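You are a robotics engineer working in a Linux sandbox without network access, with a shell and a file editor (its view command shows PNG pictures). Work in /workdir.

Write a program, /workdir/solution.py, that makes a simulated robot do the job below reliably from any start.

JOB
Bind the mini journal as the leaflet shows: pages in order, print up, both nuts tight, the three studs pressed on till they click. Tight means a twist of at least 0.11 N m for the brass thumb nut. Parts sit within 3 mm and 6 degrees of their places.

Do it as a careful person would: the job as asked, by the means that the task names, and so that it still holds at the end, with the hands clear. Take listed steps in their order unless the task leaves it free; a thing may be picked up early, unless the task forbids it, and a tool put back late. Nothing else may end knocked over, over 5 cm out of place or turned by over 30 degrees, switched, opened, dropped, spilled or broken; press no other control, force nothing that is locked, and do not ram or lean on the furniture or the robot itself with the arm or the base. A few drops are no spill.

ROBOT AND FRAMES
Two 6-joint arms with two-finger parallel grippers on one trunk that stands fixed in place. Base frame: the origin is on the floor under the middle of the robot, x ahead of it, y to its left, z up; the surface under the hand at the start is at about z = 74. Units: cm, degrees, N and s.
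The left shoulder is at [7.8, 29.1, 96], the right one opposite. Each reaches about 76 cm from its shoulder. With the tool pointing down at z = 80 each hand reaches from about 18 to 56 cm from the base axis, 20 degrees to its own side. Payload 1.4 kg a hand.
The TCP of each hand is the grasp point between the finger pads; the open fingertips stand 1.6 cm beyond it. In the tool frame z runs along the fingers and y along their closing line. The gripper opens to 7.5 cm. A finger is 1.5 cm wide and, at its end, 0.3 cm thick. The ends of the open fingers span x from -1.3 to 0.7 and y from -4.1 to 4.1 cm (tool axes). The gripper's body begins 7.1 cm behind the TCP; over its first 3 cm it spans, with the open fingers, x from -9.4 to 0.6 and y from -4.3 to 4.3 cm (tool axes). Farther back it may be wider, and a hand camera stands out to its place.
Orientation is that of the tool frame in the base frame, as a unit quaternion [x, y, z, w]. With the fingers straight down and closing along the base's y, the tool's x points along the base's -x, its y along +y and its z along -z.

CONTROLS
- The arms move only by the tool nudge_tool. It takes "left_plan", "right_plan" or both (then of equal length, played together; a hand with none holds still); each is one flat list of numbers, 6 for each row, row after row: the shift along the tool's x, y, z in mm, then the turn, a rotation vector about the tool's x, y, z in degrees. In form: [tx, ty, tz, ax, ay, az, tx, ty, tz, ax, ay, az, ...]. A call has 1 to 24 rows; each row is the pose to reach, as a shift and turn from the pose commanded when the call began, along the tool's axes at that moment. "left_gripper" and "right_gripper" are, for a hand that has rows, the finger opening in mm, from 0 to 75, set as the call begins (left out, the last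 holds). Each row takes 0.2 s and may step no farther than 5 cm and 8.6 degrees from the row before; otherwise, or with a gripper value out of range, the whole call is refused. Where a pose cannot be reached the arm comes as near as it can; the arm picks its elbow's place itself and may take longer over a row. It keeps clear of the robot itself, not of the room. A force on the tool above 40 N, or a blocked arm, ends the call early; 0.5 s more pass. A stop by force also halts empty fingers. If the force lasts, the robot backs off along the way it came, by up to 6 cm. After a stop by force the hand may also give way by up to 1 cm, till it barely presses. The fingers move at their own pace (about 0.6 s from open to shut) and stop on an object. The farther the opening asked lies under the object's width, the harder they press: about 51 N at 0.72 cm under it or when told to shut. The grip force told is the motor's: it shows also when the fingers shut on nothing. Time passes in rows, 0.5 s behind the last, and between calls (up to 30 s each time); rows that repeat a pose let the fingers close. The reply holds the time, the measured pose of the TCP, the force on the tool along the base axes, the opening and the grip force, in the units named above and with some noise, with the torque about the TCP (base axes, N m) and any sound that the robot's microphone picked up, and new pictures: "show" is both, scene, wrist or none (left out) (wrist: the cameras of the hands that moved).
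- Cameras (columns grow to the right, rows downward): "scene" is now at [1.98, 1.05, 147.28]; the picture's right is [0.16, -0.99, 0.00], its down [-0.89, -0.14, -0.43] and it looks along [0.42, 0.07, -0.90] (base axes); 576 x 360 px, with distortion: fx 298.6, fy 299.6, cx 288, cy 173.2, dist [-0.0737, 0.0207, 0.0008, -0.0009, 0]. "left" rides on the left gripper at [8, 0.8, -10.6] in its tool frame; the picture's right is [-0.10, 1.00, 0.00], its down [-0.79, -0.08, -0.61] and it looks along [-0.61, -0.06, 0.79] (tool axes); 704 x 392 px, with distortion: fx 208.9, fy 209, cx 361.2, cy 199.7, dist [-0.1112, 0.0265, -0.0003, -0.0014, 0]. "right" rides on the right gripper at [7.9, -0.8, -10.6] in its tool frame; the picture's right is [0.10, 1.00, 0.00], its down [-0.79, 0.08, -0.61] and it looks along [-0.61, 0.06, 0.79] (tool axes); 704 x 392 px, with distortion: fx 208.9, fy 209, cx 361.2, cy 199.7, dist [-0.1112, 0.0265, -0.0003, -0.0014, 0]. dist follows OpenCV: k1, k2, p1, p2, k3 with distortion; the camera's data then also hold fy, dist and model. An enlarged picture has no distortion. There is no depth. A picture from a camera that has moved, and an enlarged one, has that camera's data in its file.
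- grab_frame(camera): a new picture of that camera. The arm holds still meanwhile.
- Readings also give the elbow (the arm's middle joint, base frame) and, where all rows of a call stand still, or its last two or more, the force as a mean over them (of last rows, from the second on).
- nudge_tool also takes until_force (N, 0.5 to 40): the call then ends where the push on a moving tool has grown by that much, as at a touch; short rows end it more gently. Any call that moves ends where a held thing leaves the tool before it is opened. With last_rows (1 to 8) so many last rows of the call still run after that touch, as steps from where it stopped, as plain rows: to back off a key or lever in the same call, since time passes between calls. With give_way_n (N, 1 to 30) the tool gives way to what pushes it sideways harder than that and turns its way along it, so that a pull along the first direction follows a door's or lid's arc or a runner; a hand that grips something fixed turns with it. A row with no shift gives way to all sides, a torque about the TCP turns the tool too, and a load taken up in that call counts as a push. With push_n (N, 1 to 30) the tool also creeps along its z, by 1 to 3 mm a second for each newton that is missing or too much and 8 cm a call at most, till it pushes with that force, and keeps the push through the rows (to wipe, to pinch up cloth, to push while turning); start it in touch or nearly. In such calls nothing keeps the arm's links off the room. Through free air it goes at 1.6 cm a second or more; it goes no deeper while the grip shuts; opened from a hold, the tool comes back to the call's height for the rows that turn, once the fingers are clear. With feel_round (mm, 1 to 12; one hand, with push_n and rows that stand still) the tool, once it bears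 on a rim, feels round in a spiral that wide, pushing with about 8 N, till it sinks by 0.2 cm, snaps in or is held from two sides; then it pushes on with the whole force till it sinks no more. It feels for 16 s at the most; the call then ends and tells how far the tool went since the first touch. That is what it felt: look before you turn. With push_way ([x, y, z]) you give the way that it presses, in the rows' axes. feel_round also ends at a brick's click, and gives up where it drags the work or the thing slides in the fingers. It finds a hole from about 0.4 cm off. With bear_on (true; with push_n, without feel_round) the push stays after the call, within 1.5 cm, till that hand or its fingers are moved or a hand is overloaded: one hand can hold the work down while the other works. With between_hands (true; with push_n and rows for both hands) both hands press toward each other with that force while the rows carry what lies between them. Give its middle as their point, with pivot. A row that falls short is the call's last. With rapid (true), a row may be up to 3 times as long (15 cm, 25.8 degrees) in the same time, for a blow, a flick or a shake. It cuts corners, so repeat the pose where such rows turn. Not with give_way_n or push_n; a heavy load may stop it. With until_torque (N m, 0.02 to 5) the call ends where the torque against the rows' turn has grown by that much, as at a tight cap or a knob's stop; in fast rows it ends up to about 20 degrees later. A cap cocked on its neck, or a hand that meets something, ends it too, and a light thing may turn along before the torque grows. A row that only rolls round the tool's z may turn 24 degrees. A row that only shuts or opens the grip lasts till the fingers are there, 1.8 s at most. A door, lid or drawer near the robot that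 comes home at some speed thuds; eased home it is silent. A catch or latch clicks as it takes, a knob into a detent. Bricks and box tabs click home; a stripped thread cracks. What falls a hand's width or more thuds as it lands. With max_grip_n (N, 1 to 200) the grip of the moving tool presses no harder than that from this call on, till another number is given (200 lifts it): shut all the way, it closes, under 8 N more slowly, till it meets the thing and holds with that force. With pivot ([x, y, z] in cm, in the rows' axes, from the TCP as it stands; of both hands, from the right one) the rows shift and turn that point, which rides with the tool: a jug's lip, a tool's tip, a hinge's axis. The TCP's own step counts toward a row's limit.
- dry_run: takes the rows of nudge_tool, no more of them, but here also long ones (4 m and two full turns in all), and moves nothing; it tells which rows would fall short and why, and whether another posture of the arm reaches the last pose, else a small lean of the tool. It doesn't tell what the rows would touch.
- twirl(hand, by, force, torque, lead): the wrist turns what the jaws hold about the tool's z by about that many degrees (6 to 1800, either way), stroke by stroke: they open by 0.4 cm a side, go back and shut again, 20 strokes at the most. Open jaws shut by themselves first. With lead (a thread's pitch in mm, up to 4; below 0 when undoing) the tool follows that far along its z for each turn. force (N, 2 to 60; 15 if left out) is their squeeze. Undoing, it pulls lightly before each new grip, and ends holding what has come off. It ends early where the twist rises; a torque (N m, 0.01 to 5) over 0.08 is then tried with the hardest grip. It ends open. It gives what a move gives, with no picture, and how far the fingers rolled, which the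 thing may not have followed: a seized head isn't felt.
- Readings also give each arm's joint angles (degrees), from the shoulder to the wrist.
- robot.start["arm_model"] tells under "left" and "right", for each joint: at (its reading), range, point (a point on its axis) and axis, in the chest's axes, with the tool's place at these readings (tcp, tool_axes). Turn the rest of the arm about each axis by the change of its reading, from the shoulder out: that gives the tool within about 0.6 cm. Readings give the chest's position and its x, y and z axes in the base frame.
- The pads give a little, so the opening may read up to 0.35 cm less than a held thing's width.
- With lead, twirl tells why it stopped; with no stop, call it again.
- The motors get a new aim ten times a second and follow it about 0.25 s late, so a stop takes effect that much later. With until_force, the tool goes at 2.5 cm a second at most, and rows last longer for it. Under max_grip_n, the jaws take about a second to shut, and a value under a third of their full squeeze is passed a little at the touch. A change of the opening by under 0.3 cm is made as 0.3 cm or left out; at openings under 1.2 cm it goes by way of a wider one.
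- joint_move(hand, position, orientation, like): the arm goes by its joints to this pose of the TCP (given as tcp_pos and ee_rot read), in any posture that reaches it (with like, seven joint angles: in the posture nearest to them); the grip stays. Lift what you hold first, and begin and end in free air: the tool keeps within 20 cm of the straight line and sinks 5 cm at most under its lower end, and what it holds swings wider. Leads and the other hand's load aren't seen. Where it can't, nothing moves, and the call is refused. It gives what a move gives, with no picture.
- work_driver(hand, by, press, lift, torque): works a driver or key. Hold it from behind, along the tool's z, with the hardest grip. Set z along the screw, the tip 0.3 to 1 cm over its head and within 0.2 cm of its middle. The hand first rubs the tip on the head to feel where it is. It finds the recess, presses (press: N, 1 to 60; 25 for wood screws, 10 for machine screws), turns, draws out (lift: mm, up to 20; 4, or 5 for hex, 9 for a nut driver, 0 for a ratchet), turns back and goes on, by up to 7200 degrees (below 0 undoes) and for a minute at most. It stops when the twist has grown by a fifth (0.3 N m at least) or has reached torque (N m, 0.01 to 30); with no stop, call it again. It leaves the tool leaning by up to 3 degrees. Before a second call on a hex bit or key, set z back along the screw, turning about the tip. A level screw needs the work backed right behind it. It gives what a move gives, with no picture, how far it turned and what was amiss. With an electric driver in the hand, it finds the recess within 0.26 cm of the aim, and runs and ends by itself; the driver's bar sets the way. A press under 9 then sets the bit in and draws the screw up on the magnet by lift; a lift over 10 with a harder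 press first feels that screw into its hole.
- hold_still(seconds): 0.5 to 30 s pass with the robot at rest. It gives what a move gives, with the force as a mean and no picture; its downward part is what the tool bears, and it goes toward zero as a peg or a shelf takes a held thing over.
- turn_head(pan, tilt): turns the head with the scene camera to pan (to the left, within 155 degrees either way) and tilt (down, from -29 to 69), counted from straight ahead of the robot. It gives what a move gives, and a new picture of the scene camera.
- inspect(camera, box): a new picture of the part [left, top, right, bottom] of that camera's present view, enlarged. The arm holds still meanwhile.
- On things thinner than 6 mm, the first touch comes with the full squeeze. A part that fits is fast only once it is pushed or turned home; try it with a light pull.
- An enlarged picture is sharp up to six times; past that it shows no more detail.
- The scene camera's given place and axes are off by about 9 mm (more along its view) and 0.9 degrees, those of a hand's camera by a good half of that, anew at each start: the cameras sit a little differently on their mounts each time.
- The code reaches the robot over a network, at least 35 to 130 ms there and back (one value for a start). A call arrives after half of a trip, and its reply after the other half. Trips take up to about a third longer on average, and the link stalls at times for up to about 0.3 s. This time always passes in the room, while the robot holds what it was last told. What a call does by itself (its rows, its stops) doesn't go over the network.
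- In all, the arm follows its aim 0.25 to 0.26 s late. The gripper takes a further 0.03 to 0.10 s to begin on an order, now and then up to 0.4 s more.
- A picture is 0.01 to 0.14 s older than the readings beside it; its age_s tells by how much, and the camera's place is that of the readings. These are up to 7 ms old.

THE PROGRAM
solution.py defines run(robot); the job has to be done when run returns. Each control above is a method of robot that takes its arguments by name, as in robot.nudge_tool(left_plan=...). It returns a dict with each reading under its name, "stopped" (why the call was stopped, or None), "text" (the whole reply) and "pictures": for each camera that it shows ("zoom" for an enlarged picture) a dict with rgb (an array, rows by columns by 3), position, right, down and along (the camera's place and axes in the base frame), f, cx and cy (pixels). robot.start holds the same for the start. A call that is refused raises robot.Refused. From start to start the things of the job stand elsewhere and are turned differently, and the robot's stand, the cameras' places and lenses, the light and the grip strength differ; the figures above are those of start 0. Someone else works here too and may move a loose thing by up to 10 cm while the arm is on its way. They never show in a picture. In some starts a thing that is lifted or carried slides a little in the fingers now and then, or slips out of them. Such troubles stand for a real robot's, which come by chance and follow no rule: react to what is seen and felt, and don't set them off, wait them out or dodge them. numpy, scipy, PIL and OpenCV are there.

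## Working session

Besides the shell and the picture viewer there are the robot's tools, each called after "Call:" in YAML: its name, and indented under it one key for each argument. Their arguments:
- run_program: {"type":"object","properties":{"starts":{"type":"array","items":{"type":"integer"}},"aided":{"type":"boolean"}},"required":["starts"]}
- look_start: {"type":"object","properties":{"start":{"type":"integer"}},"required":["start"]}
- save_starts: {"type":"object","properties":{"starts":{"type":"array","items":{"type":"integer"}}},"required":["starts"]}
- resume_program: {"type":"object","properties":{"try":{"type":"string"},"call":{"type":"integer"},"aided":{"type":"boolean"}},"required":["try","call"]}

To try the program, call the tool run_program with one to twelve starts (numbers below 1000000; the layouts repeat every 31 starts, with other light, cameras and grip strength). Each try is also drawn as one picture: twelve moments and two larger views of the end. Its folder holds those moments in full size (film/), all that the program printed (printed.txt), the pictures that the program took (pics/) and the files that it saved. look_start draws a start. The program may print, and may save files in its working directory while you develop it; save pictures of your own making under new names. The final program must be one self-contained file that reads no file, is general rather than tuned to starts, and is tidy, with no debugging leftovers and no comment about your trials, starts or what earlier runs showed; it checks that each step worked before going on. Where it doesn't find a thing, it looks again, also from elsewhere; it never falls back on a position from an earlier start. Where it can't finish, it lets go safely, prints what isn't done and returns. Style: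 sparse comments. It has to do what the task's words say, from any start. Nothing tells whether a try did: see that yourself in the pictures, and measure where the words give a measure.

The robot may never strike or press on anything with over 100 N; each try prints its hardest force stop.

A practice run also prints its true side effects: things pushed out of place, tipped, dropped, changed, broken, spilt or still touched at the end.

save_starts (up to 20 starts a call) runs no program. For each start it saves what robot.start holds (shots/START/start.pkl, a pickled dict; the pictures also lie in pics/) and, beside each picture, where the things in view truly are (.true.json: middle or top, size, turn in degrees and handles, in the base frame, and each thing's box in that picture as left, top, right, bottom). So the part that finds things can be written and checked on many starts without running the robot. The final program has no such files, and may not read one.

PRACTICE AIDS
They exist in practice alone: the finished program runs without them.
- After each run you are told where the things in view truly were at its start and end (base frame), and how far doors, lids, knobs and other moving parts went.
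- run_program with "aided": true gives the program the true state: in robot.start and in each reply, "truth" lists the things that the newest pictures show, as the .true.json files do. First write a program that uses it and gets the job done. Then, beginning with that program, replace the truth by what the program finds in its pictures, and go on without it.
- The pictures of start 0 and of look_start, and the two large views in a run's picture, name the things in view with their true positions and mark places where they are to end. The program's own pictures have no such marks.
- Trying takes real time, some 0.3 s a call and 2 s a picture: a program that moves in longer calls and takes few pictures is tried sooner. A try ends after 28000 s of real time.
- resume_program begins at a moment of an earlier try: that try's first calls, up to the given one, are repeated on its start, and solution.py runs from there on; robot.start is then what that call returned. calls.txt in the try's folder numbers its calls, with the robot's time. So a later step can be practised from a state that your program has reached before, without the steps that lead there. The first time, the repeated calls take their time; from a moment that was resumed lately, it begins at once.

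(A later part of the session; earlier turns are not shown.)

```bash
cd /workdir && wc -l src/* && cat src/j_parts.py
```

```text
   103 src/a_base.py
   231 src/b_view.py
   339 src/c_hand.py
    73 src/c_search.py
   396 src/d_things.py
    79 src/g_room.py
   235 src/h_bench.py
   249 src/i_sheets.py
   363 src/j_parts.py
    75 src/k_job.py
    10 src/z_run.py
  2153 total


LEANS = [*range(-35, 50, 5), 47, 49, 51]
LEVEL, BANKED = [(lean, 0) for lean in LEANS], [*itertools.product(range(43, 62, 3), (15, -15, 25, -25, 35, -35))]
STEP, TIGHT = 7.5, 0.2
Grip = collections.namedtuple("Grip", "cost hand lean yaw bank goal width extra")


def size_up(bench, part):
    """Sees how the part lies. Unless that was clear and still holds, the view from before counts too."""
    before, part.T = part.T, None
    views = bench.see(part, before)
    if part.view is not None and part.certain:
        with contextlib.suppress(Trouble):
            part.T = part.find(views, before, [0.2, 0.2, 0.02, 0.3, 0.3, 0.3])
            say("   still", gap(part.T, before)[:3], part.sure, bench.support)  #D
            return
    elif part.view is not None:
        views.insert(0, part.view)
    known, part.view = part.view is not None, None
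    try:
        part.T, part.view = part.size_up(views, before[:3, 3], bench.others(part)), views[-1]
    except Trouble:
        part.refuted += () if known else (before[:3, 3],)
        raise
    say("   lies", part.T[:3, 3], "tilt", tilt(part.T), heading(part.T[:3, 2]), [round(float(f[0]), 2) for f in part.fits[:3]], part.fits[0][1], part.certain, bench.support, bench.robot.truth(part.name.replace(" stud", " cover").replace("near ", "").replace("far ", "")))  #D


def lookout(hand, place, others):
    """The steepest pose that the reach allows for a look at place."""
    for back, lean, swing in itertools.product((0, 3, -3, 6, 9), sorted(range(-35, 50, 5), key=abs), (0, 40, -40, 80, -80)):
        goal = frame(place) @ pinch(lean, hand.bearing(place) + swing, 7, -back)
        if 25 < hand.elbow(goal) < 143 and hand.sees(goal, place) and past_journal(carry(goal, hand.mount[:3, 3]), place):
            if headroom(carry(goal, np.vstack([hand.body, finger_points(5)])), others, margin=1.3) > 0:
                return goal


def overlook(bench, part):
    place = part.T[:3, 3]
    for hand in sorted(bench.hands, key=lambda hand: hand is not bench.nearest_hand(place)):
        goal = lookout(hand, place, bench.others(part))
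        if goal is not None:
            bench.use(hand)
            bench.cross(goal, opening=5)
            return size_up(bench, part)
    part.refuted, part.T = (*part.refuted, place), None
    raise Trouble(f"the {part.name} is out of reach")


def pinches(part, others, stances):
    """The ways to pinch the part that leave the gripper room, without a hand yet: across it or, on its side, by its ends."""
    ends = np.vstack([circle(r * part.radius, 0, 12) for r in (0.45, 0.7)])
    if abs(part.T[2, 2]) > 0.95:
        kinds, lows = [(yaw, 0, part.width, part.waist, 1) for yaw in range(0, 360, 10)], (-0.25, 0, 0.25)
    else:
        axis, lows = heading(part.T[:3, 2]), (-0.25, -0.5, 0, 0.25)
        kinds = [(axis + yaw + skew, skew, part.width, part.waist, 1) for yaw in (0, 180) for skew in (0, 8, -8)]
        kinds += [(axis + yaw + skew, skew, part.height, ends, 2.5) for yaw in (90, 270) for skew in (0, 10, -10) if abs(part.T[2, 2]) < 0.25]
    options = list(itertools.product(lows, (0, 0.3, -0.3, 0.55, -0.55, -0.8, -1.1, -1.4)))
    for (yaw, skew, width, contact, worth), (lean, bank) in itertools.product(kinds, stances):
        if bank and abs((yaw + 180) % 360 - 180) > 60:
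            continue
        goals = np.array([frame(part.T[:3, 3]) @ pinch(lean, yaw, *option, bank) for option in options])
        held = np.minimum([worth * on_pads(carry(inv(goal) @ part.T, contact)) for goal in goals], 1)
        goals, held, grips = goals[held > 0.1], held[held > 0.1], []
        for extra in (1.6, 1.0) if len(goals) else ():
            points = np.vstack([carry(goal, finger_points(width - 0.2, width + extra)) for goal in goals])
            tight, easy = ((points[:, 2] - surface(points, others, margin=m)).reshape(len(goals), -1).min(1) for m in (0.03, 0.3))
            costs = 2 * (1 - held) + 0.3 / held + (1.6 - extra) + 1.5 * (easy < 0.12) + (tight < 0.12) + (width < part.width)
            costs += abs(skew) / 5 + abs(bank) / 15
            grips += [Grip(cost, None, lean, yaw, bank, goal, width, extra) for cost, goal, room in zip(costs, goals, tight) if room > 0.02]
        yield sorted(grips, key=lambda grip: grip.cost)


def part_grips(bench, part, stances):
    """For each hand, lean and yaw the best pinch within reach."""
    others, place, found = bench.others(part), part.T[:3, 3], []
    for grips, hand in itertools.product(pinches(part, others, stances), bench.hands):
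        for grip in grips[:12]:
            swing, trunk = apart(grip.yaw, hand.bearing(place)), hand.trunk_room(inv(hand.world) @ grip.goal)
            if swing > 140 or trunk < 0.7 or not hand.sees(raised(grip.goal, 2.5), place):
                continue
            body = carry(grip.goal, hand.body)
            if headroom(body, others, margin=0.4) < 0.1:
                continue
            bend = hand.elbow(grip.goal)
            if bend > 8 and hand.elbow(raised(grip.goal, 2.5)):
                failed = sum(old.hand is hand and abs(old.lean - grip.lean) < 11 and apart(old.yaw, grip.yaw) < 25 for old in part.failed)
                cramped = 2 * (headroom(body, others, margin=1.1) < 0.4) + max(2.5 - trunk, 0)
                cramped += 8 * (not past_journal(carry(grip.goal, hand.mount[:3, 3]), place)) + 2 * (not hand.sees(grip.goal, place))
                found.append(grip._replace(cost=grip.cost + 0.5 * easing(bend) + swing / 200 + cramped + 1.5 * failed, hand=hand))
            break
    return found


def seat_ways(bench, part, seat):
    """For each hand and lean that can bring the part to its seat: the cost, the yaw and how far the fingers may open."""
    others, ways = bench.others(part), {}
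    for hand, lean, swing in itertools.product(bench.hands, range(0, 45, 5), (0, 15, -15, 30, -30, 50, -50, 70, -70)):
        yaw = hand.bearing(seat[:3, 3]) + swing
        goal = seat @ pinch(lean, yaw, -0.25)
        bend = hand.elbow(goal)
        for extra in (1.3, 1.0, 0.7) if bend > 25 else ():
            cost = lean / 10 + easing(bend) + 2 * (1.3 - extra) + abs(swing) / 200
            if cost < ways.get((hand, lean), [np.inf])[0] and headroom(carry(goal, finger_points(part.width + extra)), others) > 0:
                ways[hand, lean] = cost, yaw, extra
    return ways


def landing(bench, hand, lean, lead, bank=0.0):
    """A tool pose with that lean over free mat: for lead to go on from, or else where hand has every lean at its command."""
    others = bench.others(bench.load)
    spots = [np.array([x, y, MAT_Z + 0.6]) for x in (-12.6, -10, -7.5, -2, 2) for y in np.arange(-35, 36, 3.5)]
    spots = [p for p in spots if headroom(p + np.vstack([circle(r, 0, 16) for r in (0.8, 1.6, 2.2)]), others) > 0.5]
    reach = lambda hand, p: abs(norm(hand.shoulder[:2] - p[:2]) - 35)
    for p in sorted(spots, key=lambda p: reach(hand, p) + reach(lead or hand, p))[:25]:
        for swing in (0, 30, -30, 60, -60, 90, -90):
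            goals = [frame(p) @ pinch(a, hand.bearing(p) + swing, -0.4 + abs(b) / 40, 0, b) for a, b in [(lean, bank)] + [(-35, 0), (45, 0)] * (lead is None)]
            if all(hand.elbow(T) > 30 and hand.elbow(raised(T, 4)) > 20 and headroom(carry(T, hand.body), others, margin=1.5) > 0.35
                   and headroom(carry(T, finger_points(3.6)), others, margin=0.5) > 0 for T in goals):
                if lead is None or lead.elbow(frame(p) @ pinch(25, lead.bearing(p), 0)) > 45:
                    return goals[0]


def part_route(bench, part, seats):
    """A grip, and the pose at which to set the part down again if it can't go straight to its seat.

    Setting it down with another lean than it was taken with tips it over; it then settles on an end or on its side.
    """
    (lead, _), (onward, _, _) = min(seats.items(), key=lambda way: way[1][0])
    routes, stops, grips = [], {}, part_grips(bench, part, LEVEL)
    if min((grip.cost for grip in grips), default=np.inf) > 4:
        grips += part_grips(bench, part, BANKED)
    for grip in grips:
        if tilt(part.T) < 10 and not grip.bank and (grip.hand, grip.lean) in seats and abs(lowest(grip.goal) - part.T[2, 3] + 0.15) < 0.2:
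            routes.append((grip.cost + seats[grip.hand, grip.lean][0] - onward - 2, grip, None, 0))
        for lean in LEANS:
            tipped = tilt(pinch(lean, grip.yaw, 0, 0, grip.bank / 2) @ inv(grip.goal) @ part.T)
            for left, rest, slack in ((0, 0, 22 + 25 * (1.4 - part.height)), (1, 90, 12), (2, 180, 15)):
                if abs(tipped - rest) <= slack:
                    routes.append((grip.cost + 6 * left + 2 * abs(tipped - rest) / slack + (abs(grip.lean) + abs(lean)) / 60, grip, lean, left))
    for total, grip, lean, left in sorted(routes, key=lambda route: route[0]):
        key = grip.hand, lean, None if left else lead, grip.bank / 2
        if lean is not None and key not in stops:
            stops[key] = landing(bench, *key)
        if lean is None or stops[key] is not None:
            say("==", part.name, total, grip.hand.side, "lean", grip.lean, "yaw", grip.yaw, "cost", grip.cost, "then", lean, left, None if lean is None else stops[key][:2, 3], grip.width, grip.extra, "bank", grip.bank)  #D
            return grip, stops.get(key)
    raise Trouble(f"there is no way to take the {part.name}")


def take_part(bench, part, grip):
    """Pinches the part, unless it doesn't lie as planned. The grip may lift it, so it is set back to be measured."""
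    hand, planned = bench.hand, part.T
    about, part.failed = frame(-planned[:3, 3]) @ grip.goal, (*part.failed, grip)
    bench.cross(raised(grip.goal, 2.5), opening=grip.width + grip.extra)
    hand.sync()
    size_up(bench, part)
    if norm(part.T[:3, 3] - planned[:3, 3]) > 0.6 or part.T[:3, 2] @ planned[:3, 2] < 0.94:
        return False
    hand.go(raised(frame(part.T[:3, 3]) @ about, 0.1), pace=1.2)
    T, part.view = part.T, None
    with contextlib.suppress(Trouble):
        views = bench.see(part, T)
        sag = 0.02 + 0.3 / (2 + bench.support)
        T = part.find(views, T, [0.15, 0.15, sag, 0.3, 0.3, 0.3], [0.5, 0.5, sag, 1, 1, 1], hidden=0.2)
    say("   between", gap(T, part.T)[:3], part.sure, bench.support)  #D
    part.T, goal = frame(T[:3, 3], turn([0, 0, grip.yaw])) if tilt(T) < 10 else T, frame(T[:3, 3]) @ about
    hand.settle(goal, np.diag(1 / np.array([0.17, 0.17, 0.1, 2, 2, 4])), 8)
    say("   settled", gap(goal, hand.pose), hand.q[2])  #D
    if norm(gap(goal, hand.pose)[:3]) > 0.35:
        raise Trouble(f"the fingers can't get at the {part.name}")
    bench.grasp(part, grip.width, 45)
    hand.lower(0.35)
    say("   grounded", hand.reply[hand.side + "_contact_force"])  #D
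    bench.watch([0.15, 0.15, 0.03, 1, 1, 1], [0.4, 0.4, 0.05 + abs(grip.bank) / 200, *[3 + abs(grip.bank) / 3] * 3], level=T[2, 3])
    part.failed = ()
    return True


def fetch_part(bench, part, seat):
    """One move toward having the part upright in the hand. Once it is, gives its pose at seat and the fingers' room there."""
    if part.view is None:
        overlook(bench, part)
    seats = seat_ways(bench, part, seat)
    if not seats:
        raise Trouble(f"the place of the {part.name} is out of reach")
    grip, stop = part_route(bench, part, seats)
    bench.use(grip.hand)
    if take_part(bench, part, grip):
        if stop is None:
            _, yaw, extra = seats[grip.hand, grip.lean]
            return seat @ frame([0, 0, 0], turn([0, 0, yaw])), extra
        bench.set_down(stop)
    return None, None


def press_home(hand, point):
    """Presses down at point, harder and harder till something snaps, and eases off again. Tells whether it snapped."""
    q, snaps = hand.q, hand.snaps
    for force in range(8, 33, 4):
        reply = hand.bear(q, point, [force - 2, force, force, force])
        say("   press", force, reply[hand.side + "_contact_force"], hand.pose[:3, 3], reply.get("heard"), reply["stopped"])  #D
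        if reply["stopped"] or hand.snaps > snaps:
            break
    hand.bear(q, point, [0.6 * force, 0.3 * force, 0, 0])
    return hand.snaps > snaps


def thread_part(bench, part, pin, top, seat, depth):
    """Lowers the held part that deep onto the pin whose tip is at height top, a stud till it snaps. Gives its seat as found.

    Where it is held up on the tip, that tells how far from the camera it truly sits.
    """
    hand, bottom = bench.hand, -part.height / 2 * UP
    bench.cross(raised(seat, top + 1.9 + part.height / 2 - seat[2, 3]) @ inv(bench.hold))
    bench.watch()
    expected = frame([*seat[:2, 3], top - pin.height / 2])
    found = pin.find([hand.picture(expected[:3, 3], 120)], expected, *([s, s, 0.01, 0.1, 0.1, 0.1] for s in (0.12, 0.3)))
    say("   pin", found[:3, 3], gap(found, expected)[:2], pin.sure)  #D
    seat = frame([*found[:2, 3], seat[2, 3]], seat[:3, :3])
    entry, aside, snaps = raised(seat, top + part.height / 2 - seat[2, 3]), np.zeros(3), hand.snaps
    for dither in DITHER:
        bench.line_up(frame(aside + dither) @ entry, bottom, [0.06, 0.06, 0.2], 0.35)
        hand.lower((hand.pose @ bench.hold)[2, 3] - entry[2, 3] + depth + 0.25)
        T = bench.watch()
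        off, sight = carry(T, bottom) - carry(entry, bottom), bench.hold[:3, 3] - hand.mount[:3, 3]
        say("   dip", off, tilt(T), hand.reply[hand.side + "_contact_force"])  #D
        entered = off[2] < -depth and norm(off[:2]) < 0.25 and tilt(T) < 8
        if (hand.snaps > snaps or entered and press_home(hand, seat[:3, 3])) if pin is PEG else entered:
            return seat
        if abs(off[2]) < 0.3:
            bench.hold[:3, 3] -= 0.8 * off[2] * sight / (hand.pose[2, :3] @ sight)
        aside = np.clip(aside - 0.4 * off, -ASIDE, ASIDE)
        hand.go(raised(hand.pose, 0.5 - off[2]), pace=0.7)
    raise Trouble(f"the {part.name} doesn't go onto the {pin.name}")


def sits_on(bench, part, seat, play):
    """The part's height over its seat, seen upright on its pin there."""
    part.T = None
    T = part.find(bench.see(part, seat), raised(seat, play), [0.06, 0.06, play + 0.05, 1, 1, 0.1], [0.15, 0.15, 0.5, 8, 8, 0.1])
    say("   sits", gap(T, seat), part.sure, bench.support)  #D
    if norm(T[:2, 3] - seat[:2, 3]) > 0.3 or tilt(T) > 10 or T[2, 3] > seat[2, 3] + 0.85:
        part.T = T
        raise Trouble(f"the {part.name} doesn't sit on its pin")
    part.T = seat
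    return T[2, 3] - seat[2, 3]


def stroke_plan(bench, seat):
    """The hand, and its poses about the nut's middle along the best clockwise stroke."""
    plans = []
    for hand, lean in itertools.product(bench.hands, (14, 20, 26, 32, 38)):
        yaws = hand.bearing(seat[:3, 3]) + STEP * np.arange(10, -11, -1)
        grips = [pinch(lean, yaw, -0.2, 0.3 * np.sin(np.radians(lean))) for yaw in yaws]
        bends = np.array([hand.elbow(frame(seat[:3, 3]) @ grip) for grip in grips])
        for least in (30, 45, 60):
            for fit, run in itertools.groupby(range(len(grips)), key=lambda i: bends[i] > least):
                run = list(run)
                if fit and len(run) > 5:
                    plans.append((lean / 12 + easing(least) + 30 / len(run), hand, [grips[i] for i in run]))
    if not plans:
        raise Trouble("the nut is out of reach")
    return min(plans, key=lambda plan: plan[0])[1:]


def twist(hand):
    """The clockwise torque that the hand bears about its fingertips."""
    force, moment = (np.array(hand.reply[hand.side + key]) for key in ("_contact_force", "_moment"))
    return moment[2] + np.cross(hand.pose[:3, 3] - carry(hand.pose, [0, 0, TIP]), force)[2] / 100


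def is_tight(twists):
    return min(twists[-2:]) > TIGHT / 2 and np.mean(twists[-2:]) > TIGHT


def stroke(hand, poses, twists):
    """Turns the held nut through the poses; from where it resists, in short steps. Adds the readings to twists."""
    if twists[-1] < TIGHT / 2:
        try:
            hand.go(*poses, slack=0.5, learn=False, until_torque=0.15)
            return twists.append(twist(hand))
        except Trouble:
            if "torque" not in str(hand.reply["stopped"]):
                raise
        poses = poses[np.argmin([norm(gap(T, hand.pose)[3:]) for T in poses]) + 1:]
        say("   snug", len(poses), twist(hand))  #D
    for first in range(0, len(poses), 2):
        hand.go(*poses[first:first + 2], slack=0.5, learn=False)
        twists.append(twist(hand))
        say("      twist", twists[-1], hand.width, hand.reply[hand.side + "_finger_force"], [t[1] for t in hand.robot.truth("nut") or []])  #D
        if is_tight(twists):
            break


def tighten(bench, nut, seat):
    """Turns the nut down stroke by stroke, till the twist is well above what is asked for."""
    hand, grips = stroke_plan(bench, seat)
    bench.use(hand)
    at, twists = frame(seat[:3, 3] + 0.5 * UP), [0.0]
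    say("== strokes", hand.side, 180 - tilt(grips[0]), STEP * (len(grips) - 1))  #D
    bench.cross(raised(at @ grips[0], 2), opening=nut.width + 1.3)
    hand.sync()
    sits_on(bench, nut, seat, 0.3)
    hand.go(at @ grips[0], pace=0.8)
    for count in range(int(9 * 360 / STEP / (len(grips) - 1))):
        if count % 4 == 0:
            at[2, 3] = seat[2, 3] + np.clip(sits_on(bench, nut, seat, 0.3) - 0.05, 0, 0.5)
        hand.settle(at @ grips[0], np.diag(1 / np.array([0.18, 0.18, 0.2, 2, 2, 5])), 5)
        if not -0.6 < hand.grip(0, 200) - nut.width < 0.35:
            raise Trouble(f"the fingers missed the {nut.name}")
        start = inv(at @ grips[0]) @ hand.pose
        stroke(hand, [raised(at, -0.25) @ grip @ start for grip in grips[1:]], twists)
        say("   stroke", count, twists[-1], hand.q[2], bench.robot.truth("nut"))  #D
        hand.grip(nut.width + 1.3)
        if is_tight(twists):
            hand.go(raised(hand.pose, 3), slack=9)
            hand.sync()
            return sits_on(bench, nut, seat, 0) < 0.3
        hand.go(*[raised(at, 0.1) @ grip for grip in grips[-2::-1]], slack=0.5, learn=False)
    raise Trouble(f"the {nut.name} doesn't get tight")


def on_pin(part, seat):
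    return part.T is not None and norm(part.T[:3, 3] - seat[:3, 3]) < 0.8 and tilt(part.T) < 10


def pinned(part, seat):
    """The seat, put right by where the part was found on it."""
    return frame([*part.T[:2, 3], seat[2, 3]]) if norm(part.T[:2, 3] - seat[:2, 3]) < 0.25 else seat


def screw_nut(bench, nut):
    """One move toward screwing the nut on. Tells whether it is now tight."""
    x = (-POST_X, POST_X)[bench.nuts.index(nut)]
    seat = frame(carry(bench.board, [x, POST_Y, bench.level(len(bench.sheets)) + nut.height / 2]))
    if on_pin(nut, seat):
        return tighten(bench, nut, pinned(nut, seat))
    seat, extra = fetch_part(bench, nut, seat)
    if seat is not None:
        bench.let_go(thread_part(bench, nut, POST, POST_Z, seat, 0.25), extra)
    return False


def press_stud(bench, stud):
    """One move toward pressing the stud on. Tells whether it has clicked and is seen to sit home."""
    top = bench.level(len(bench.sheets) - 1)
    seat = frame(carry(bench.board, [POST_X * (bench.studs.index(stud) - 1), PEG_Y, top + stud.height / 2]))
    if stud.clicked and on_pin(stud, seat):
        seat = pinned(stud, seat)
        bench.closed_tips(carry(seat, stud.height / 2 * UP))
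        bench.hand.lower(0.9)
        press_home(bench.hand, seat[:3, 3])
        bench.hand.go(raised(bench.hand.pose, 4), slack=9)
        bench.hand.grip(5)
    else:
        seat, extra = fetch_part(bench, stud, seat)
        if seat is None:
            return False
        seat, stud.clicked = thread_part(bench, stud, PEG, top + PEG.height, seat, 0.1), True
        bench.let_go(seat, extra)
    return sits_on(bench, stud, seat, 0) < 0.15
```

```bash
cd /workdir && cat t91.py; cat build.sh; cat x4.py | head -50; cat tl.py
```

```text
exec(open('tl.py').read())
say=print
R=Replay('50_249'); b=ck('50_249',677,R); t=b.studs[1]; print(t.T[:3,3],tilt(t.T),[(x.name,x.T[:3,3]) for x in b.things[11:]])
t0=time.time(); g=part_grips(b,t,LEVEL); print(len(g),time.time()-t0,sorted({(x.hand.side,x.lean) for x in g}))
for h in b.hands:
    for lean in (-35,0,45): 
        t0=time.time(); s=landing(b,h,lean,None); print(h.side,lean,None if s is None else s[:3,3],time.time()-t0)
#!/bin/bash
# build.sh [exp.py [RUNNO CALL]]; lines ending in #D are dropped from the final build
cd /workdir
if [ -n "$1" ]; then cat src/[a-y]_*.py $1 dbg.py > solution.py; else cat src/[a-z]_*.py | grep -v '#D$' > solution.py; fi
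if [ -n "$2" ]; then echo "RESUME = ($3, '$(base64 -w0 runs/$2/ck_$3.bin)')" >> solution.py; fi
python3 -m py_compile solution.py


LIMIT = 1500


def main(robot):
    bench = Bench(robot)
    try:
        bench.prepare()
        say("world", bench.hands[0].world[:2, 3], *[(t.name, None if t.T is None else t.T[:2, 3].round(1).tolist()) for t in bench.things[11:]])
        work(bench)
    except (Trouble, robot.Refused) as trouble:
        bench.trouble = trouble
    wind_up(bench)


def again(robot, bench):
    work(bench)
    wind_up(bench)
import glob,json,pickle,time,sys
from PIL import Image
for f in sorted(glob.glob('/workdir/src/[a-y]_*.py')): exec(compile(open(f).read(),f,'exec'))
np.set_printoptions(linewidth=200,suppress=True,precision=2)
def loadpic(f):
    p=json.load(open(f+'.json')); p['rgb']=np.array(Image.open(f+'.png').convert('RGB')); return p
def rundir(n):
    if n=='last': return sorted(glob.glob('/workdir/runs/*'))[-1]
    a=str(n).split('_')
    return glob.glob(f'/workdir/runs/{int(a[0]):03d}_'+('start'+a[1] if len(a)>1 else '*'))[0]
def show(ims,cols=2,name='m'):
    ims=[np.clip(i,0,255).astype(np.uint8) for i in ims]
    h=max(i.shape[0] for i in ims);w=max(i.shape[1] for i in ims)
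    W=np.zeros((h*((len(ims)+cols-1)//cols),w*cols,3),np.uint8)
    for k,i in enumerate(ims): W[k//cols*h:k//cols*h+i.shape[0],k%cols*w:k%cols*w+i.shape[1]]=i if i.ndim==3 else i[...,None]
    Image.fromarray(W).save(f'/workdir/pics/{name}.png')
class Done(BaseException): pass
class Replay:
    class Refused(Exception): pass
    def __init__(self,n,stop=None):
        d=rundir(n); self.d=d; self.log=pickle.load(open(d+'/log.pkl','rb')); self.i=0; self.stop=stop
        self.files=sorted(glob.glob(d+'/pics/*.png'),key=lambda f:(int(f.split('/')[-1].split('_')[0]),f))
        self.at={}; k=0
        for i,(name,_,r) in enumerate(self.log):
            n=len(r.get('pictures',{})); self.at[i]={f.split('_')[-1][:-4]:f for f in self.files[k:k+n]}; k+=n
        self.start=self.reply(0)
        import re; m=re.search(r'^RESUME = \((\d+)',open(d+'/solution.py').read(),re.M); self.first=int(m.group(1)) if m else 0
    def reply(self,i):
        r=dict(self.log[i][2])
        if 'pictures' in r: r['pictures']={c:dict(p,rgb=np.array(Image.open(self.at[i][c]).convert('RGB'))) for c,p in r['pictures'].items()}
        return r
    def say(self,*a): print(f'[{self.i}]',*[round(float(x),2) if isinstance(x,(float,np.floating)) else x for x in a])
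    def truth(self,name):
        for _,_,r in self.log[self.i::-1]:
            t=r.get('truth'); t=t['things'] if isinstance(t,dict) else t or []
            t=[x for x in t if name in x['name']]
            if t: return [(x['centre'],x['yaw'],x['tilt']) for x in t]
    def __getattr__(self,name):
        def call(**k):
            self.i+=1
            if self.i>=len(self.log) or (self.stop and self.i>self.stop): raise Done('end')
            if self.log[self.i][0]!=name: raise Done(f'diverged at {self.i}: {name} vs {self.log[self.i][0]}')
            return self.reply(self.i)
        return call
def draw_sheet(v,s,T,im=None):
    im=np.ascontiguousarray(v.rgb.copy()) if im is None else im
    m,w,g=s.debug
    for p,a,b in zip(m,w,g):
        if a>0 and v.inside(p): cv2.circle(im,(int(p[0]*16),int(p[1]*16)),20,(0,255,0) if b else (255,0,255),-1,cv2.LINE_AA,4)
    return im
SLOT={'red':(-7.5,23),'yellow':(7.5,-14),'blue':(7.5,32),'brown':(-7.5,-23),'pink':(7.5,14),'green':(-7.5,32),'orange':(-7.5,-14),'purple':(7.5,23),'teal':(-7.5,14),'cover':(7.5,-23),'spine':(7.5,-31.5)}
exec(compile(open('/workdir/dbg.py').read(),'dbg.py','exec'))
def ck(n,call,robot=None): return thaw(open(rundir(n)+f'/ck_{call}.bin','rb').read(),robot)
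def asview(d):
    v=View.__new__(View); v.__dict__.update(d); return v
def crop(v,T,r,size=300,draw=None):
    c=v.project(T[:3,3]); R=r*v.f[0]/norm(T[:3,3]-v.T[:3,3]); s=size/2/R
    M=np.array([[s,0,size/2-s*c[0]],[0,s,size/2-s*c[1]]]); im=cv2.warpAffine(v.rgb,M,(size,size),flags=cv2.INTER_CUBIC)
    for pts,col in draw or []:
        for p in pts@M[:,:2].T+M[:,2]:
            if np.abs(p).max()<2000: cv2.circle(im,(int(p[0]*16),int(p[1]*16)),14,col,-1,cv2.LINE_AA,4)
    return im
def draw_round(v,r,T,size=300,zoom=1.7):
    f=r.marks(v,T,0.08)
    return crop(v,T,zoom*max(r.radius,r.height/2),size,[(v.project(carry(T,a[0])),(0,255,255)) for a in f]+[(a[2][a[3]>0],(255,0,255)) for a in f])
def rerun(n,stop=None,hook=None,quiet=True):
    """Replays a run's own experiment with the present sources; returns (robot, locals of interest)."""
    global say,mark
    R=Replay(n,stop and stop-Replay(n).first); src=open(R.d+'/solution.py').read()
    i=src.index('\ndef main(robot)') if '\ndef main(robot)' in src else src.index('\ndef again(robot'); j=src.index('import base64')
    exec(compile(src[i:j],'exp','exec'),globals())
    say=(lambda *a:None) if quiet else R.say; mark=lambda o:None
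    old=Bench.__init__
    def init(self,r): old(self,r); R.bench=self
    Bench.__init__=init
    try:
        if R.first:
            import re,base64
            st=thaw(base64.b64decode(re.search(r"^RESUME = \(\d+, '(.*)'\)",src,re.M).group(1)),R); R.bench=st; again(R,st)
        else: main(R)
    except Done as e: print('replay:',e)
    except Trouble as e: print('replay trouble:',e)
    Bench.__init__=old; say=R.say
    return R
def draw_marks(v,thing,T,span=4):
    im=np.ascontiguousarray(v.rgb.copy()); p,_,e,out,found,w=thing.marks(v,T,span,True)
    for a in v.project(carry(T,p)):
        if v.inside(a): cv2.circle(im,(int(a[0]*16),int(a[1]*16)),12,(0,255,255),-1,cv2.LINE_AA,4)
    for a in found[w>0]:
        if v.inside(a): cv2.circle(im,(int(a[0]*16),int(a[1]*16)),12,(255,0,255),-1,cv2.LINE_AA,4)
    return im
_runs={}
def getview(n,call):
    if n not in _runs: _runs[n]=(Replay(n),pickle.load(open(rundir(n)+'/views.pkl','rb')))
    R,V=_runs[n]; call=max(k for k in V if k<=call); v=asview(V[call])
    v.rgb=np.array(Image.open(list(R.at[call-R.first].values())[0]).convert('RGB')).astype(np.float32); return v
def scatter(x,y,bad,title,size=380):
    im=np.full((size,size,3),255,np.uint8); lo=np.array([x.min(),y.min()]); sc=(size-30)/np.array([np.ptp(x),np.ptp(y)])
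    for ax,v in enumerate((x,y)):
        st=5 if np.ptp(v)<50 else 20
        for t in np.arange(np.ceil(v.min()/st)*st,v.max(),st):
            k=int((t-lo[ax])*sc[ax])+20
            if ax==0: cv2.line(im,(k,0),(k,size),(220,220,220)); cv2.putText(im,f'{t:.0f}',(k-8,size-4),0,.35,(0,0,0))
            else: cv2.line(im,(0,size-k),(size,size-k),(220,220,220)); cv2.putText(im,f'{t:.0f}',(0,size-k),0,.35,(0,0,0))
    for a,b,c in zip(x,y,bad): cv2.circle(im,(int((a-lo[0])*sc[0])+20,size-20-int((b-lo[1])*sc[1])),1+int(c),(255,0,0) if c else (0,160,0),-1)
    cv2.putText(im,title,(size//2,12),0,.45,(0,0,255)); return im
```

```bash
cd /workdir && cat src/h_bench.py src/k_job.py src/g_room.py src/z_run.py
```

```text
PARKED = np.array([24.0, 40.0, 100.0])
HEAD_ZOOMS = [((-20, 22), (-17, 17)), ((-20, 22), (11, 45)), ((-20, 22), (-45, -11)), ((12, 39), (-42, 42))]
SWEEP = [(13, -5), (13, 5), (0, 0), (-12, 0), (5, -24), (5, 24)]
HELD = [0.02, 0.02, 0.02, 0.2, 0.2, 0.2]
ASIDE, DITHER = np.array([0.1, 0.1, 0]), np.outer([0, 0, 0.07, -0.05], [1, 0, 0])


class Bench:
    """What is known of the things on the bench, and the moves that all steps share. One hand works at a time."""

    def __init__(self, robot):
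        self.robot = robot
        self.hands = [Hand(robot, side) for side in ("left", "right")]
        self.sheets, self.nuts, self.studs = binding_order(), nuts(), studs()
        self.things, self.done = self.sheets + self.nuts + self.studs, []
        self.leaflet = self.hand = self.load = self.hold = self.span = self.source = self.support = self.trouble = None
        self.board = np.eye(4)
        self.head_turns = [(0, 58), (8, 64), (-8, 53)]

    def others(self, thing):
        return [other for other in [*self.things, self.leaflet] if other is not thing and other.T is not None]

    def level(self, count):
        """The top of the stack with that many sheets on it."""
        return BOARD_Z + sum(sheet.thickness for sheet in self.sheets[:count])

    def prepare(self):
        for hand in self.hands:
            hand.travel(tool(PARKED * [1, hand.sign, 1]), lambda T: 0, opening=7.5)
            hand.sync()
        view = self.survey()[0]
        R = turn([0, 0, heading((view.T @ inv(view.told))[:3, 0])])
        for hand in self.hands:
            hand.world = frame((view.T[:3, 3] - R @ view.told[:3, 3]) * [1, 1, 0], R)
        for hand in sorted(self.hands, key=lambda hand: -norm(hand.shoulder[:2])):
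            self.use(hand)
            self.calibrate()

    def head_views(self):
        pan, tilt = self.head_turns[0]
        self.head_turns.append(self.head_turns.pop(0))
        whole = View(self.robot.turn_head(pan=pan, tilt=tilt)["pictures"]["scene"])
        world, views = inv(find_mat(whole)), []
        for xs, ys in HEAD_ZOOMS:
            uv = whole.project([[x, y, MAT_Z] for x in xs for y in ys], world @ whole.told)
            box = np.clip([uv.min(0), uv.max(0)], 0, whole.size).astype(int).ravel().tolist()
            view = View(self.robot.inspect(camera="scene", box=box)["pictures"]["zoom"])
            view.T = world @ view.told
            view.grey = views[0].grey if views else None
            views.append(locate(view, 1.0, 2.0) if xs[0] < 0 else view)
            world = view.T @ inv(view.told)
        return views

    def survey(self):
        """Looks over the bench from the head for all that is still loose."""
        self.park()
        for _ in range(6):
            try:
                views = self.head_views()
                break
            except Trouble:
                continue
        else:
            raise Trouble("the mat doesn't show")
        self.leaflet = self.leaflet or Leaflet(views[-1])
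        say("   leaflet", self.leaflet.T[:2, 3], heading(self.leaflet.T[:3, 0]))  #D
        for thing in self.things:
            if thing not in self.done:
                score, T = thing.spot(views, self.others(thing))
                say("   spot", thing.name, score, T[:3, 3] if score else None) if score < 0.85 or thing.T is None and self.done else 0  #D
                if score > 0.6 and (thing.T is None or norm(T[:2, 3] - thing.T[:2, 3]) > 2):
                    thing.T, thing.view, thing.astray = T, None, bool(self.done)
        return views

    def search(self, thing):
        """Looks for a thing from the head and, while it doesn't show clearly, from the hands."""
        views, thing.astray = self.survey(), True
        for x, y in SWEEP:
            if thing.T is not None:
                return
            self.use(self.nearest_hand([x, y]))
            self.cross(self.vantage(np.array([x, y, 92.0])))
            views.append(self.hand.look([[x + dx, y + dy, MAT_Z] for dx in (-8, 8) for dy in (-14, 14)]))
            score, T = thing.spot(views[-1:], self.others(thing))
            say("   sweep", x, y, score, T[:3, 3] if score else None)  #D
            thing.T = T if score > 0.6 else None
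        score, T = thing.spot(views, self.others(thing))
        if score < 0.25:
            thing.refuted = ()
            raise Trouble(f"the {thing.name} is nowhere to be seen")
        thing.T = T

    def calibrate(self):
        """Finds the camera's place on the hand and the hand's over the mat, and checks both on the posts."""
        hand, tips = self.hand, [[PAD, y, TIP] for y in (-4.8, 4.8)]
        views = [hand.picture(carry(hand.pose, tips), 100)]
        for x, y, z in ((-9, 7, 89), (-11, 12, 91), (-7, 4, 88), (-12, 1, 90)):
            hand.forget()
            try:
                self.cross(self.vantage([x, y * hand.sign, z]))
                views.append(hand.picture(carry(hand.pose, tips), 100))
                hand.fingertips(views)
                hand.look([x + 4, y * hand.sign, MAT_Z])
                self.cross(self.vantage([-2, POST_Y, 86]))
                if self.measure_posts(hand.look([0, POST_Y, BOARD_Z])):
                    return
            except Trouble as trouble:
                say("calibrate", trouble)  #D
                continue
        raise Trouble(f"the {hand.side} hand can't find its place over the mat")

    def vantage(self, point):
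        """The pose at point, or as near to it as will do, from which the camera looks on."""
        for back, lean in ((0, 0), (0, 10), (0, 20), (3, 20), (3, 30), (6, 30), (9, 30), (12, 30)):
            yaw = self.hand.bearing(point) * min(back / 6, 1)
            goal = tool(point - turn([0, 0, self.hand.bearing(point)])[:, 0] * back, lean, yaw)
            if self.hand.elbow(goal) > 35:
                return goal
        raise Trouble("a place to look from is out of reach")

    def measure_posts(self, view):
        """Follows the back board's play in the jig. Tells whether the posts show where they should."""
        places = [self.board @ frame([x, POST_Y, POST_Z - 0.5]) for x in (-POST_X, POST_X)]
        fits = [POST.fit([view], T, [0.2, 0.2, 0.01, 0.1, 0.1, 0.1]) for T in places]
        shifts = np.array([gap(T, place)[:3] for (T, _), place in zip(fits, places)])
        say("posts", fits[0][0][:2, 3], fits[1][0][:2, 3], fits[0][1], fits[1][1], view.support)  #D
        if np.ptp(shifts[:, 0]) > 0.12:
            shifts[:, 0] = min(shifts[:, 0], key=abs)
        if min(sureness for _, sureness in fits) < 0.5 or np.abs(shifts).max() > 0.3:
            return False
        near, far = shifts + [T[:3, 3] for T in places]
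        R = turn([0, 0, heading(far - near)])
        self.board = frame(((near + far) / 2 - R @ [0, POST_Y, 0]) * [1, 1, 0], R)
        return True

    def park(self):
        if self.hand is not None:
            self.cross(self.hand.world @ tool(PARKED * [1, self.hand.sign, 1]))
            self.hand = None

    def nearest_hand(self, place):
        return min(self.hands, key=lambda hand: norm(hand.shoulder[:2] - place[:2]) - 8 * (hand is self.hand))

    def use(self, hand):
        if hand is not self.hand:
            self.park()
            self.hand = hand

    def cross(self, goal, opening=None):
        """Goes to goal over everything on the bench, low with a load so that a slip does no harm."""
        hand = self.hand
        points = np.vstack([finger_points(max(hand.width, opening or 0)), hand.body])
        if self.load is not None:
            points = np.vstack([points, carry(self.hold, self.load.shell)])
        floor = 81.0 if self.load is None else 78.5

        def lift(T):
            at = carry(T, points)
            return max(crossing_lift(at, floor), hand.trunk_lift(T), (self.leaflet.top_at(at, 1.3, 2.5) - at[:, 2]).max())

        hand.travel(goal, lift, opening=opening)

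    def see(self, thing, T):
        view = self.hand.look(carry(T, 1.2 * thing.shell))
        self.support = view.support
        return [view if isinstance(thing, Sheet) else self.hand.picture(T[:3, 3], 120)]

    def grasp(self, thing, width, force):
        if not -0.6 < self.hand.grip(0, force) - width < 0.35:
            raise Trouble(f"the fingers missed the {thing.name}")
        self.load, self.hold, self.span, self.source = thing, inv(self.hand.pose) @ thing.T, width, self.hand.pose
        self.hold[1, 3], thing.T, thing.view = 0, None, None

    def watch(self, sigma=HELD, slip=None, hidden=0.0, level=None):
        """Sees where the load sits in the fingers now, and gives its pose. level is its height, if that is known."""
        if self.hand.width < self.span - 0.6:
            raise Trouble(f"the {self.load.name} slipped out")
        views = self.see(self.load, self.hand.pose @ self.hold)
        T = self.hand.pose @ self.hold
        T[2, 3] = level or T[2, 3]
        T = self.load.find(views, T, sigma, slip or self.load.slip, hidden=hidden + self.load.hidden)
        say("   watch", T[:3, 3], "slip", gap(T, self.hand.pose @ self.hold), self.load.sure, self.support)  #D
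        self.hold = inv(self.hand.pose) @ T
        return T

    def line_up(self, entry, points, tolerance, height):
        """Brings the load to where a dip by height takes these points of it to their places at entry."""
        hand = self.hand
        for _ in range(8):
            self.watch()
            way = hand.dip_way()[0]
            goal = moved(entry @ inv(self.hold), -height * way)
            measure = gauge(carry(entry, points), tolerance, goal[:3, 3]) @ (np.eye(6) + np.outer(way, np.eye(6)[2]))
            measure, miss = np.vstack([measure, np.diag([0, 0, 3, 0.25, 0.25, 0.1])[2:]]), gap(goal, hand.pose)
            say("   line", measure @ miss, hand.q[2])  #D
            if norm(measure @ miss) < 1.2:
                return
            if norm(miss[:3]) > 0.6 or norm(miss[3:5]) > 3:
                hand.go(goal, pace=0.7)
            else:
                hand.settle(goal, measure, 4)
        self.watch()

    def let_go(self, T, extra=0.9):
        thing, self.load = self.load, None
        thing.T = T
        self.hand.grip(self.span + extra)
        self.hand.go(raised(self.hand.pose, 4), slack=9)

    def set_down(self, goal):
        """Takes the tool to goal, or as near to it as the load and the fingers leave room for, and lets go."""
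        hand, thing = self.hand, self.load
        self.cross(raised(goal, 1.2))
        with contextlib.suppress(Trouble):
            self.watch()
        points = np.vstack([carry(self.hold, thing.underside), finger_points(self.span, self.span + 0.9)])
        goal = raised(goal, 0.12 - headroom(carry(goal, points), self.others(thing)))
        hand.go(raised(goal, 0.1), pace=0.5)
        hand.look(goal[:3, 3])
        hand.settle(goal, np.diag(1 / np.array([0.5, 0.5, 0.15, 2, 2, 4])), 5)
        say("   set down", (hand.pose @ self.hold)[:3, 3], tilt(hand.pose @ self.hold), gap(goal, hand.pose))  #D
        self.let_go(raised(hand.pose @ self.hold, -0.15))

    def closed_tips(self, point):
        """Brings the shut fingers to just above point, leaning as far as the reach asks for."""
        ways = [(hand, frame(point) @ pinch(lean, 0, 0, PAD * np.sin(np.radians(lean)))) for hand in self.hands for lean in range(0, 45, 5)]
        hand, goal = min(ways, key=lambda way: 10 * easing(way[0].elbow(way[1])) + 180 - tilt(way[1]) + 10 * (way[0] is not self.hand))
        self.use(hand)
        self.cross(raised(goal, 2), opening=0)
        hand.look(point)
        hand.go(raised(goal, 0.8), pace=0.7)
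        hand.look(point)
        hand.settle(moved(goal, -0.8 * hand.dip_way()[0]), np.diag(1 / np.array([0.15, 0.15, 0.2, 3, 3, 5])), 6)


def recover(bench):
    """Frees the hand after trouble, and sets down what it still holds."""
    hand, thing = bench.hand, bench.load
    if hand is None:
        return
    if thing is not None and hand.grip(0) < bench.span - 0.6:
        if isinstance(thing, Sheet):
            thing.T, thing.astray = hand.pose @ bench.hold, True
        thing = bench.load = None
    if thing is None and hand.width < 7:
        hand.grip(hand.width + 0.8)
    if hand.trunk_lift(hand.pose):
        hand.go(moved(hand.pose, np.r_[3.0, 0, 1, 0, 0, 0]), slack=9)
    hand.go(raised(hand.pose, 3), slack=9)
    hand.sync()
    if isinstance(thing, Sheet):
        stops = [T @ inv(bench.hold) for T in rail_stops(bench, thing)]
    else:
        stops = [] if thing is None else [landing(bench, hand, 180 - tilt(hand.pose), hand)]
    for stop in stops:
        if stop is not None and hand.elbow(stop) > 30:
            if isinstance(thing, Sheet):
                carry_sheet(bench, stop @ bench.hold)
            return bench.set_down(stop)
    if thing is not None:
        bench.set_down(bench.source)


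def finish(bench, thing):
    """Works on a thing, move by move, till it is in its place. Tells whether it got there."""
    step = bind_sheet if thing in bench.sheets else screw_nut if thing in bench.nuts else press_stud
    patience = 20
    while patience > 0:
        patience -= 1 if thing.T is not None else 3
        try:
            if bench.load is not None:
                recover(bench)
            if thing.T is None:
                bench.search(thing)
            if step(bench, thing):
                return True
        except (Trouble, ValueError, bench.robot.Refused) as trouble:
            say("TROUBLE", trouble if isinstance(trouble, Trouble) else traceback.format_exc())  #D
            bench.trouble = trouble
            with contextlib.suppress(Trouble):
                recover(bench)
    return False


def work(bench):
    for thing in bench.things:
        if thing not in bench.done:
            mark(bench)  #D
            if finish(bench, thing):
                bench.done.append(thing)
                say("DONE", thing.name)  #D
            elif thing in bench.sheets:
                return


def wind_up(bench):
    """Lets go, takes the hands clear and tells what is left undone."""
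    for _ in range(3):
        try:
            if bench.load is not None:
                recover(bench)
            bench.park()
            break
        except Trouble:
            with contextlib.suppress(Trouble):
                recover(bench)
    left = [thing.name for thing in bench.things if thing not in bench.done]
    print(f"Not done: {', '.join(left)} ({bench.trouble})." if left else "The journal is bound.")


def ground(points, margin=0.12):
    """The height of the fixed things under points: table, mat, rails and jig."""
    points = np.asarray(points)
    x, y = points[..., 0], points[..., 1]
    rail = (np.abs(np.abs(np.abs(x) - 7.5) - 2.7) < 0.3 + margin) & (np.abs(y) > 9.9 - margin)
    rail &= (y < 36 + margin) & (y > np.where(x < 0, -26.9, -34.4) - margin)
    kinds = [np.hypot(np.abs(x) - POST_X, y - POST_Y) < 0.25 + margin, within(points, np.array([6.3, 3.5]) + margin),
             within(points, JIG_HALF + margin), rail, within(points, MAT_HALF + margin)]
    return np.select(kinds, [POST_Z, BOARD_Z, 75.9, RAIL_Z, MAT_Z], TABLE_Z)


def surface(points, others, margin=0.12):
    """The height of the fixed things and the others, all widened by margin, under points."""
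    plan = points[..., :2].reshape(-1, 2)
    low, high = plan.min(0, initial=99) - margin, plan.max(0, initial=-99) + margin
    near = [thing for thing in others if norm(thing.T[:2, 3] - np.clip(thing.T[:2, 3], low, high)) < 1.2 * thing.shell.max() + 0.3]
    return np.max([ground(points, margin)] + [thing.top_at(points, margin) for thing in near], 0)


def in_sight(view, points):
    """Which points aren't hidden behind the mat's edge."""
    return (points[:, 2] > MAT_Z - 0.1) | ~within(view.through(points, MAT_Z), MAT_HALF)


def behind(view, points, others):
    """Which points are seen behind or on known things."""
    return np.any([surface(view.through(points, z), others) >= z for z in (75.0, 75.6, 77, 78, 80)], axis=0)


@functools.cache
def finger_points(*openings):
    grid = itertools.product(openings, (0, 0.3, 0.7, 1.3, 2.5), np.linspace(0, 1, 5), (-1, 1), (0, 1))
    opening, rise, across, side, out = np.array(list(grid)).T
    return np.c_[PAD - across * (2 * PAD + rise), side * (opening / 2 + out * (0.35 + 0.22 * rise)), REACH - rise]


def headroom(points, others, margin=0.12):
    """How far the lowest of the points stays above the fixed things and the others."""
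    return (points[:, 2] - surface(points, others, margin)).min()


def past_journal(eye, point):
    """Whether the line of sight passes the journal in its jig."""
    line = np.linspace(eye, point, 24)
    return not (within(line, [6.0, 3.2]) & (line[:, 2] < LEDGE_Z)).any() or point[2] > BOARD_Z


def crossing_lift(points, floor):
    """How far points have to be raised to pass over floor, and higher over the jig."""
    away = norm(np.maximum(np.abs(points[:, :2]) - [8.5, 6.0], 0), axis=1)
    return max((np.maximum(floor, POST_Z + 2.2 - away) - points[:, 2]).max(), 0)


def pinch(lean, yaw, low, shift=0.0, bank=0.0):
    """The tool's pose about a point: the fingers' ends shift beyond it, their lowest corner low above it.

    A bank about the fingers' direction swings the camera up and aside, which lets the hand lean farther.
    """
    R = tool([0, 0, 0], lean, yaw)
    place = turn([0, 0, yaw]) @ [shift, 0, low + PAD * abs(np.sin(np.radians(lean)))]
    T = frame(place - carry(R, [0, 0, REACH]), R[:3, :3])
    return frame([0, 0, 0], turn(bank * R[:3, 2])) @ T if bank else T


def easing(bend):
    """The cost of working with the elbow this straight: the straighter, the less precise."""
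    return max(60 - bend, 0) / 10 + max(25 - bend, 0) / 3


def lowest(T):
    return carry(T, [[PAD, 0, REACH], [-PAD, 0, REACH]])[:, 2].min()


def on_pads(points):
    """The share of points, in the tool's frame, that lie well within the finger pads."""
    x, rise = points[:, 0], REACH - points[:, 2]
    return np.clip(np.min([PAD - x, rise, (x + PAD + rise) * 0.7], axis=0) / 0.2, 0, 1).mean()


def run(robot):
    bench = Bench(robot)
    try:
        bench.prepare()
        work(bench)
    except (Trouble, robot.Refused) as trouble:
        bench.trouble = trouble
    wind_up(bench)
```

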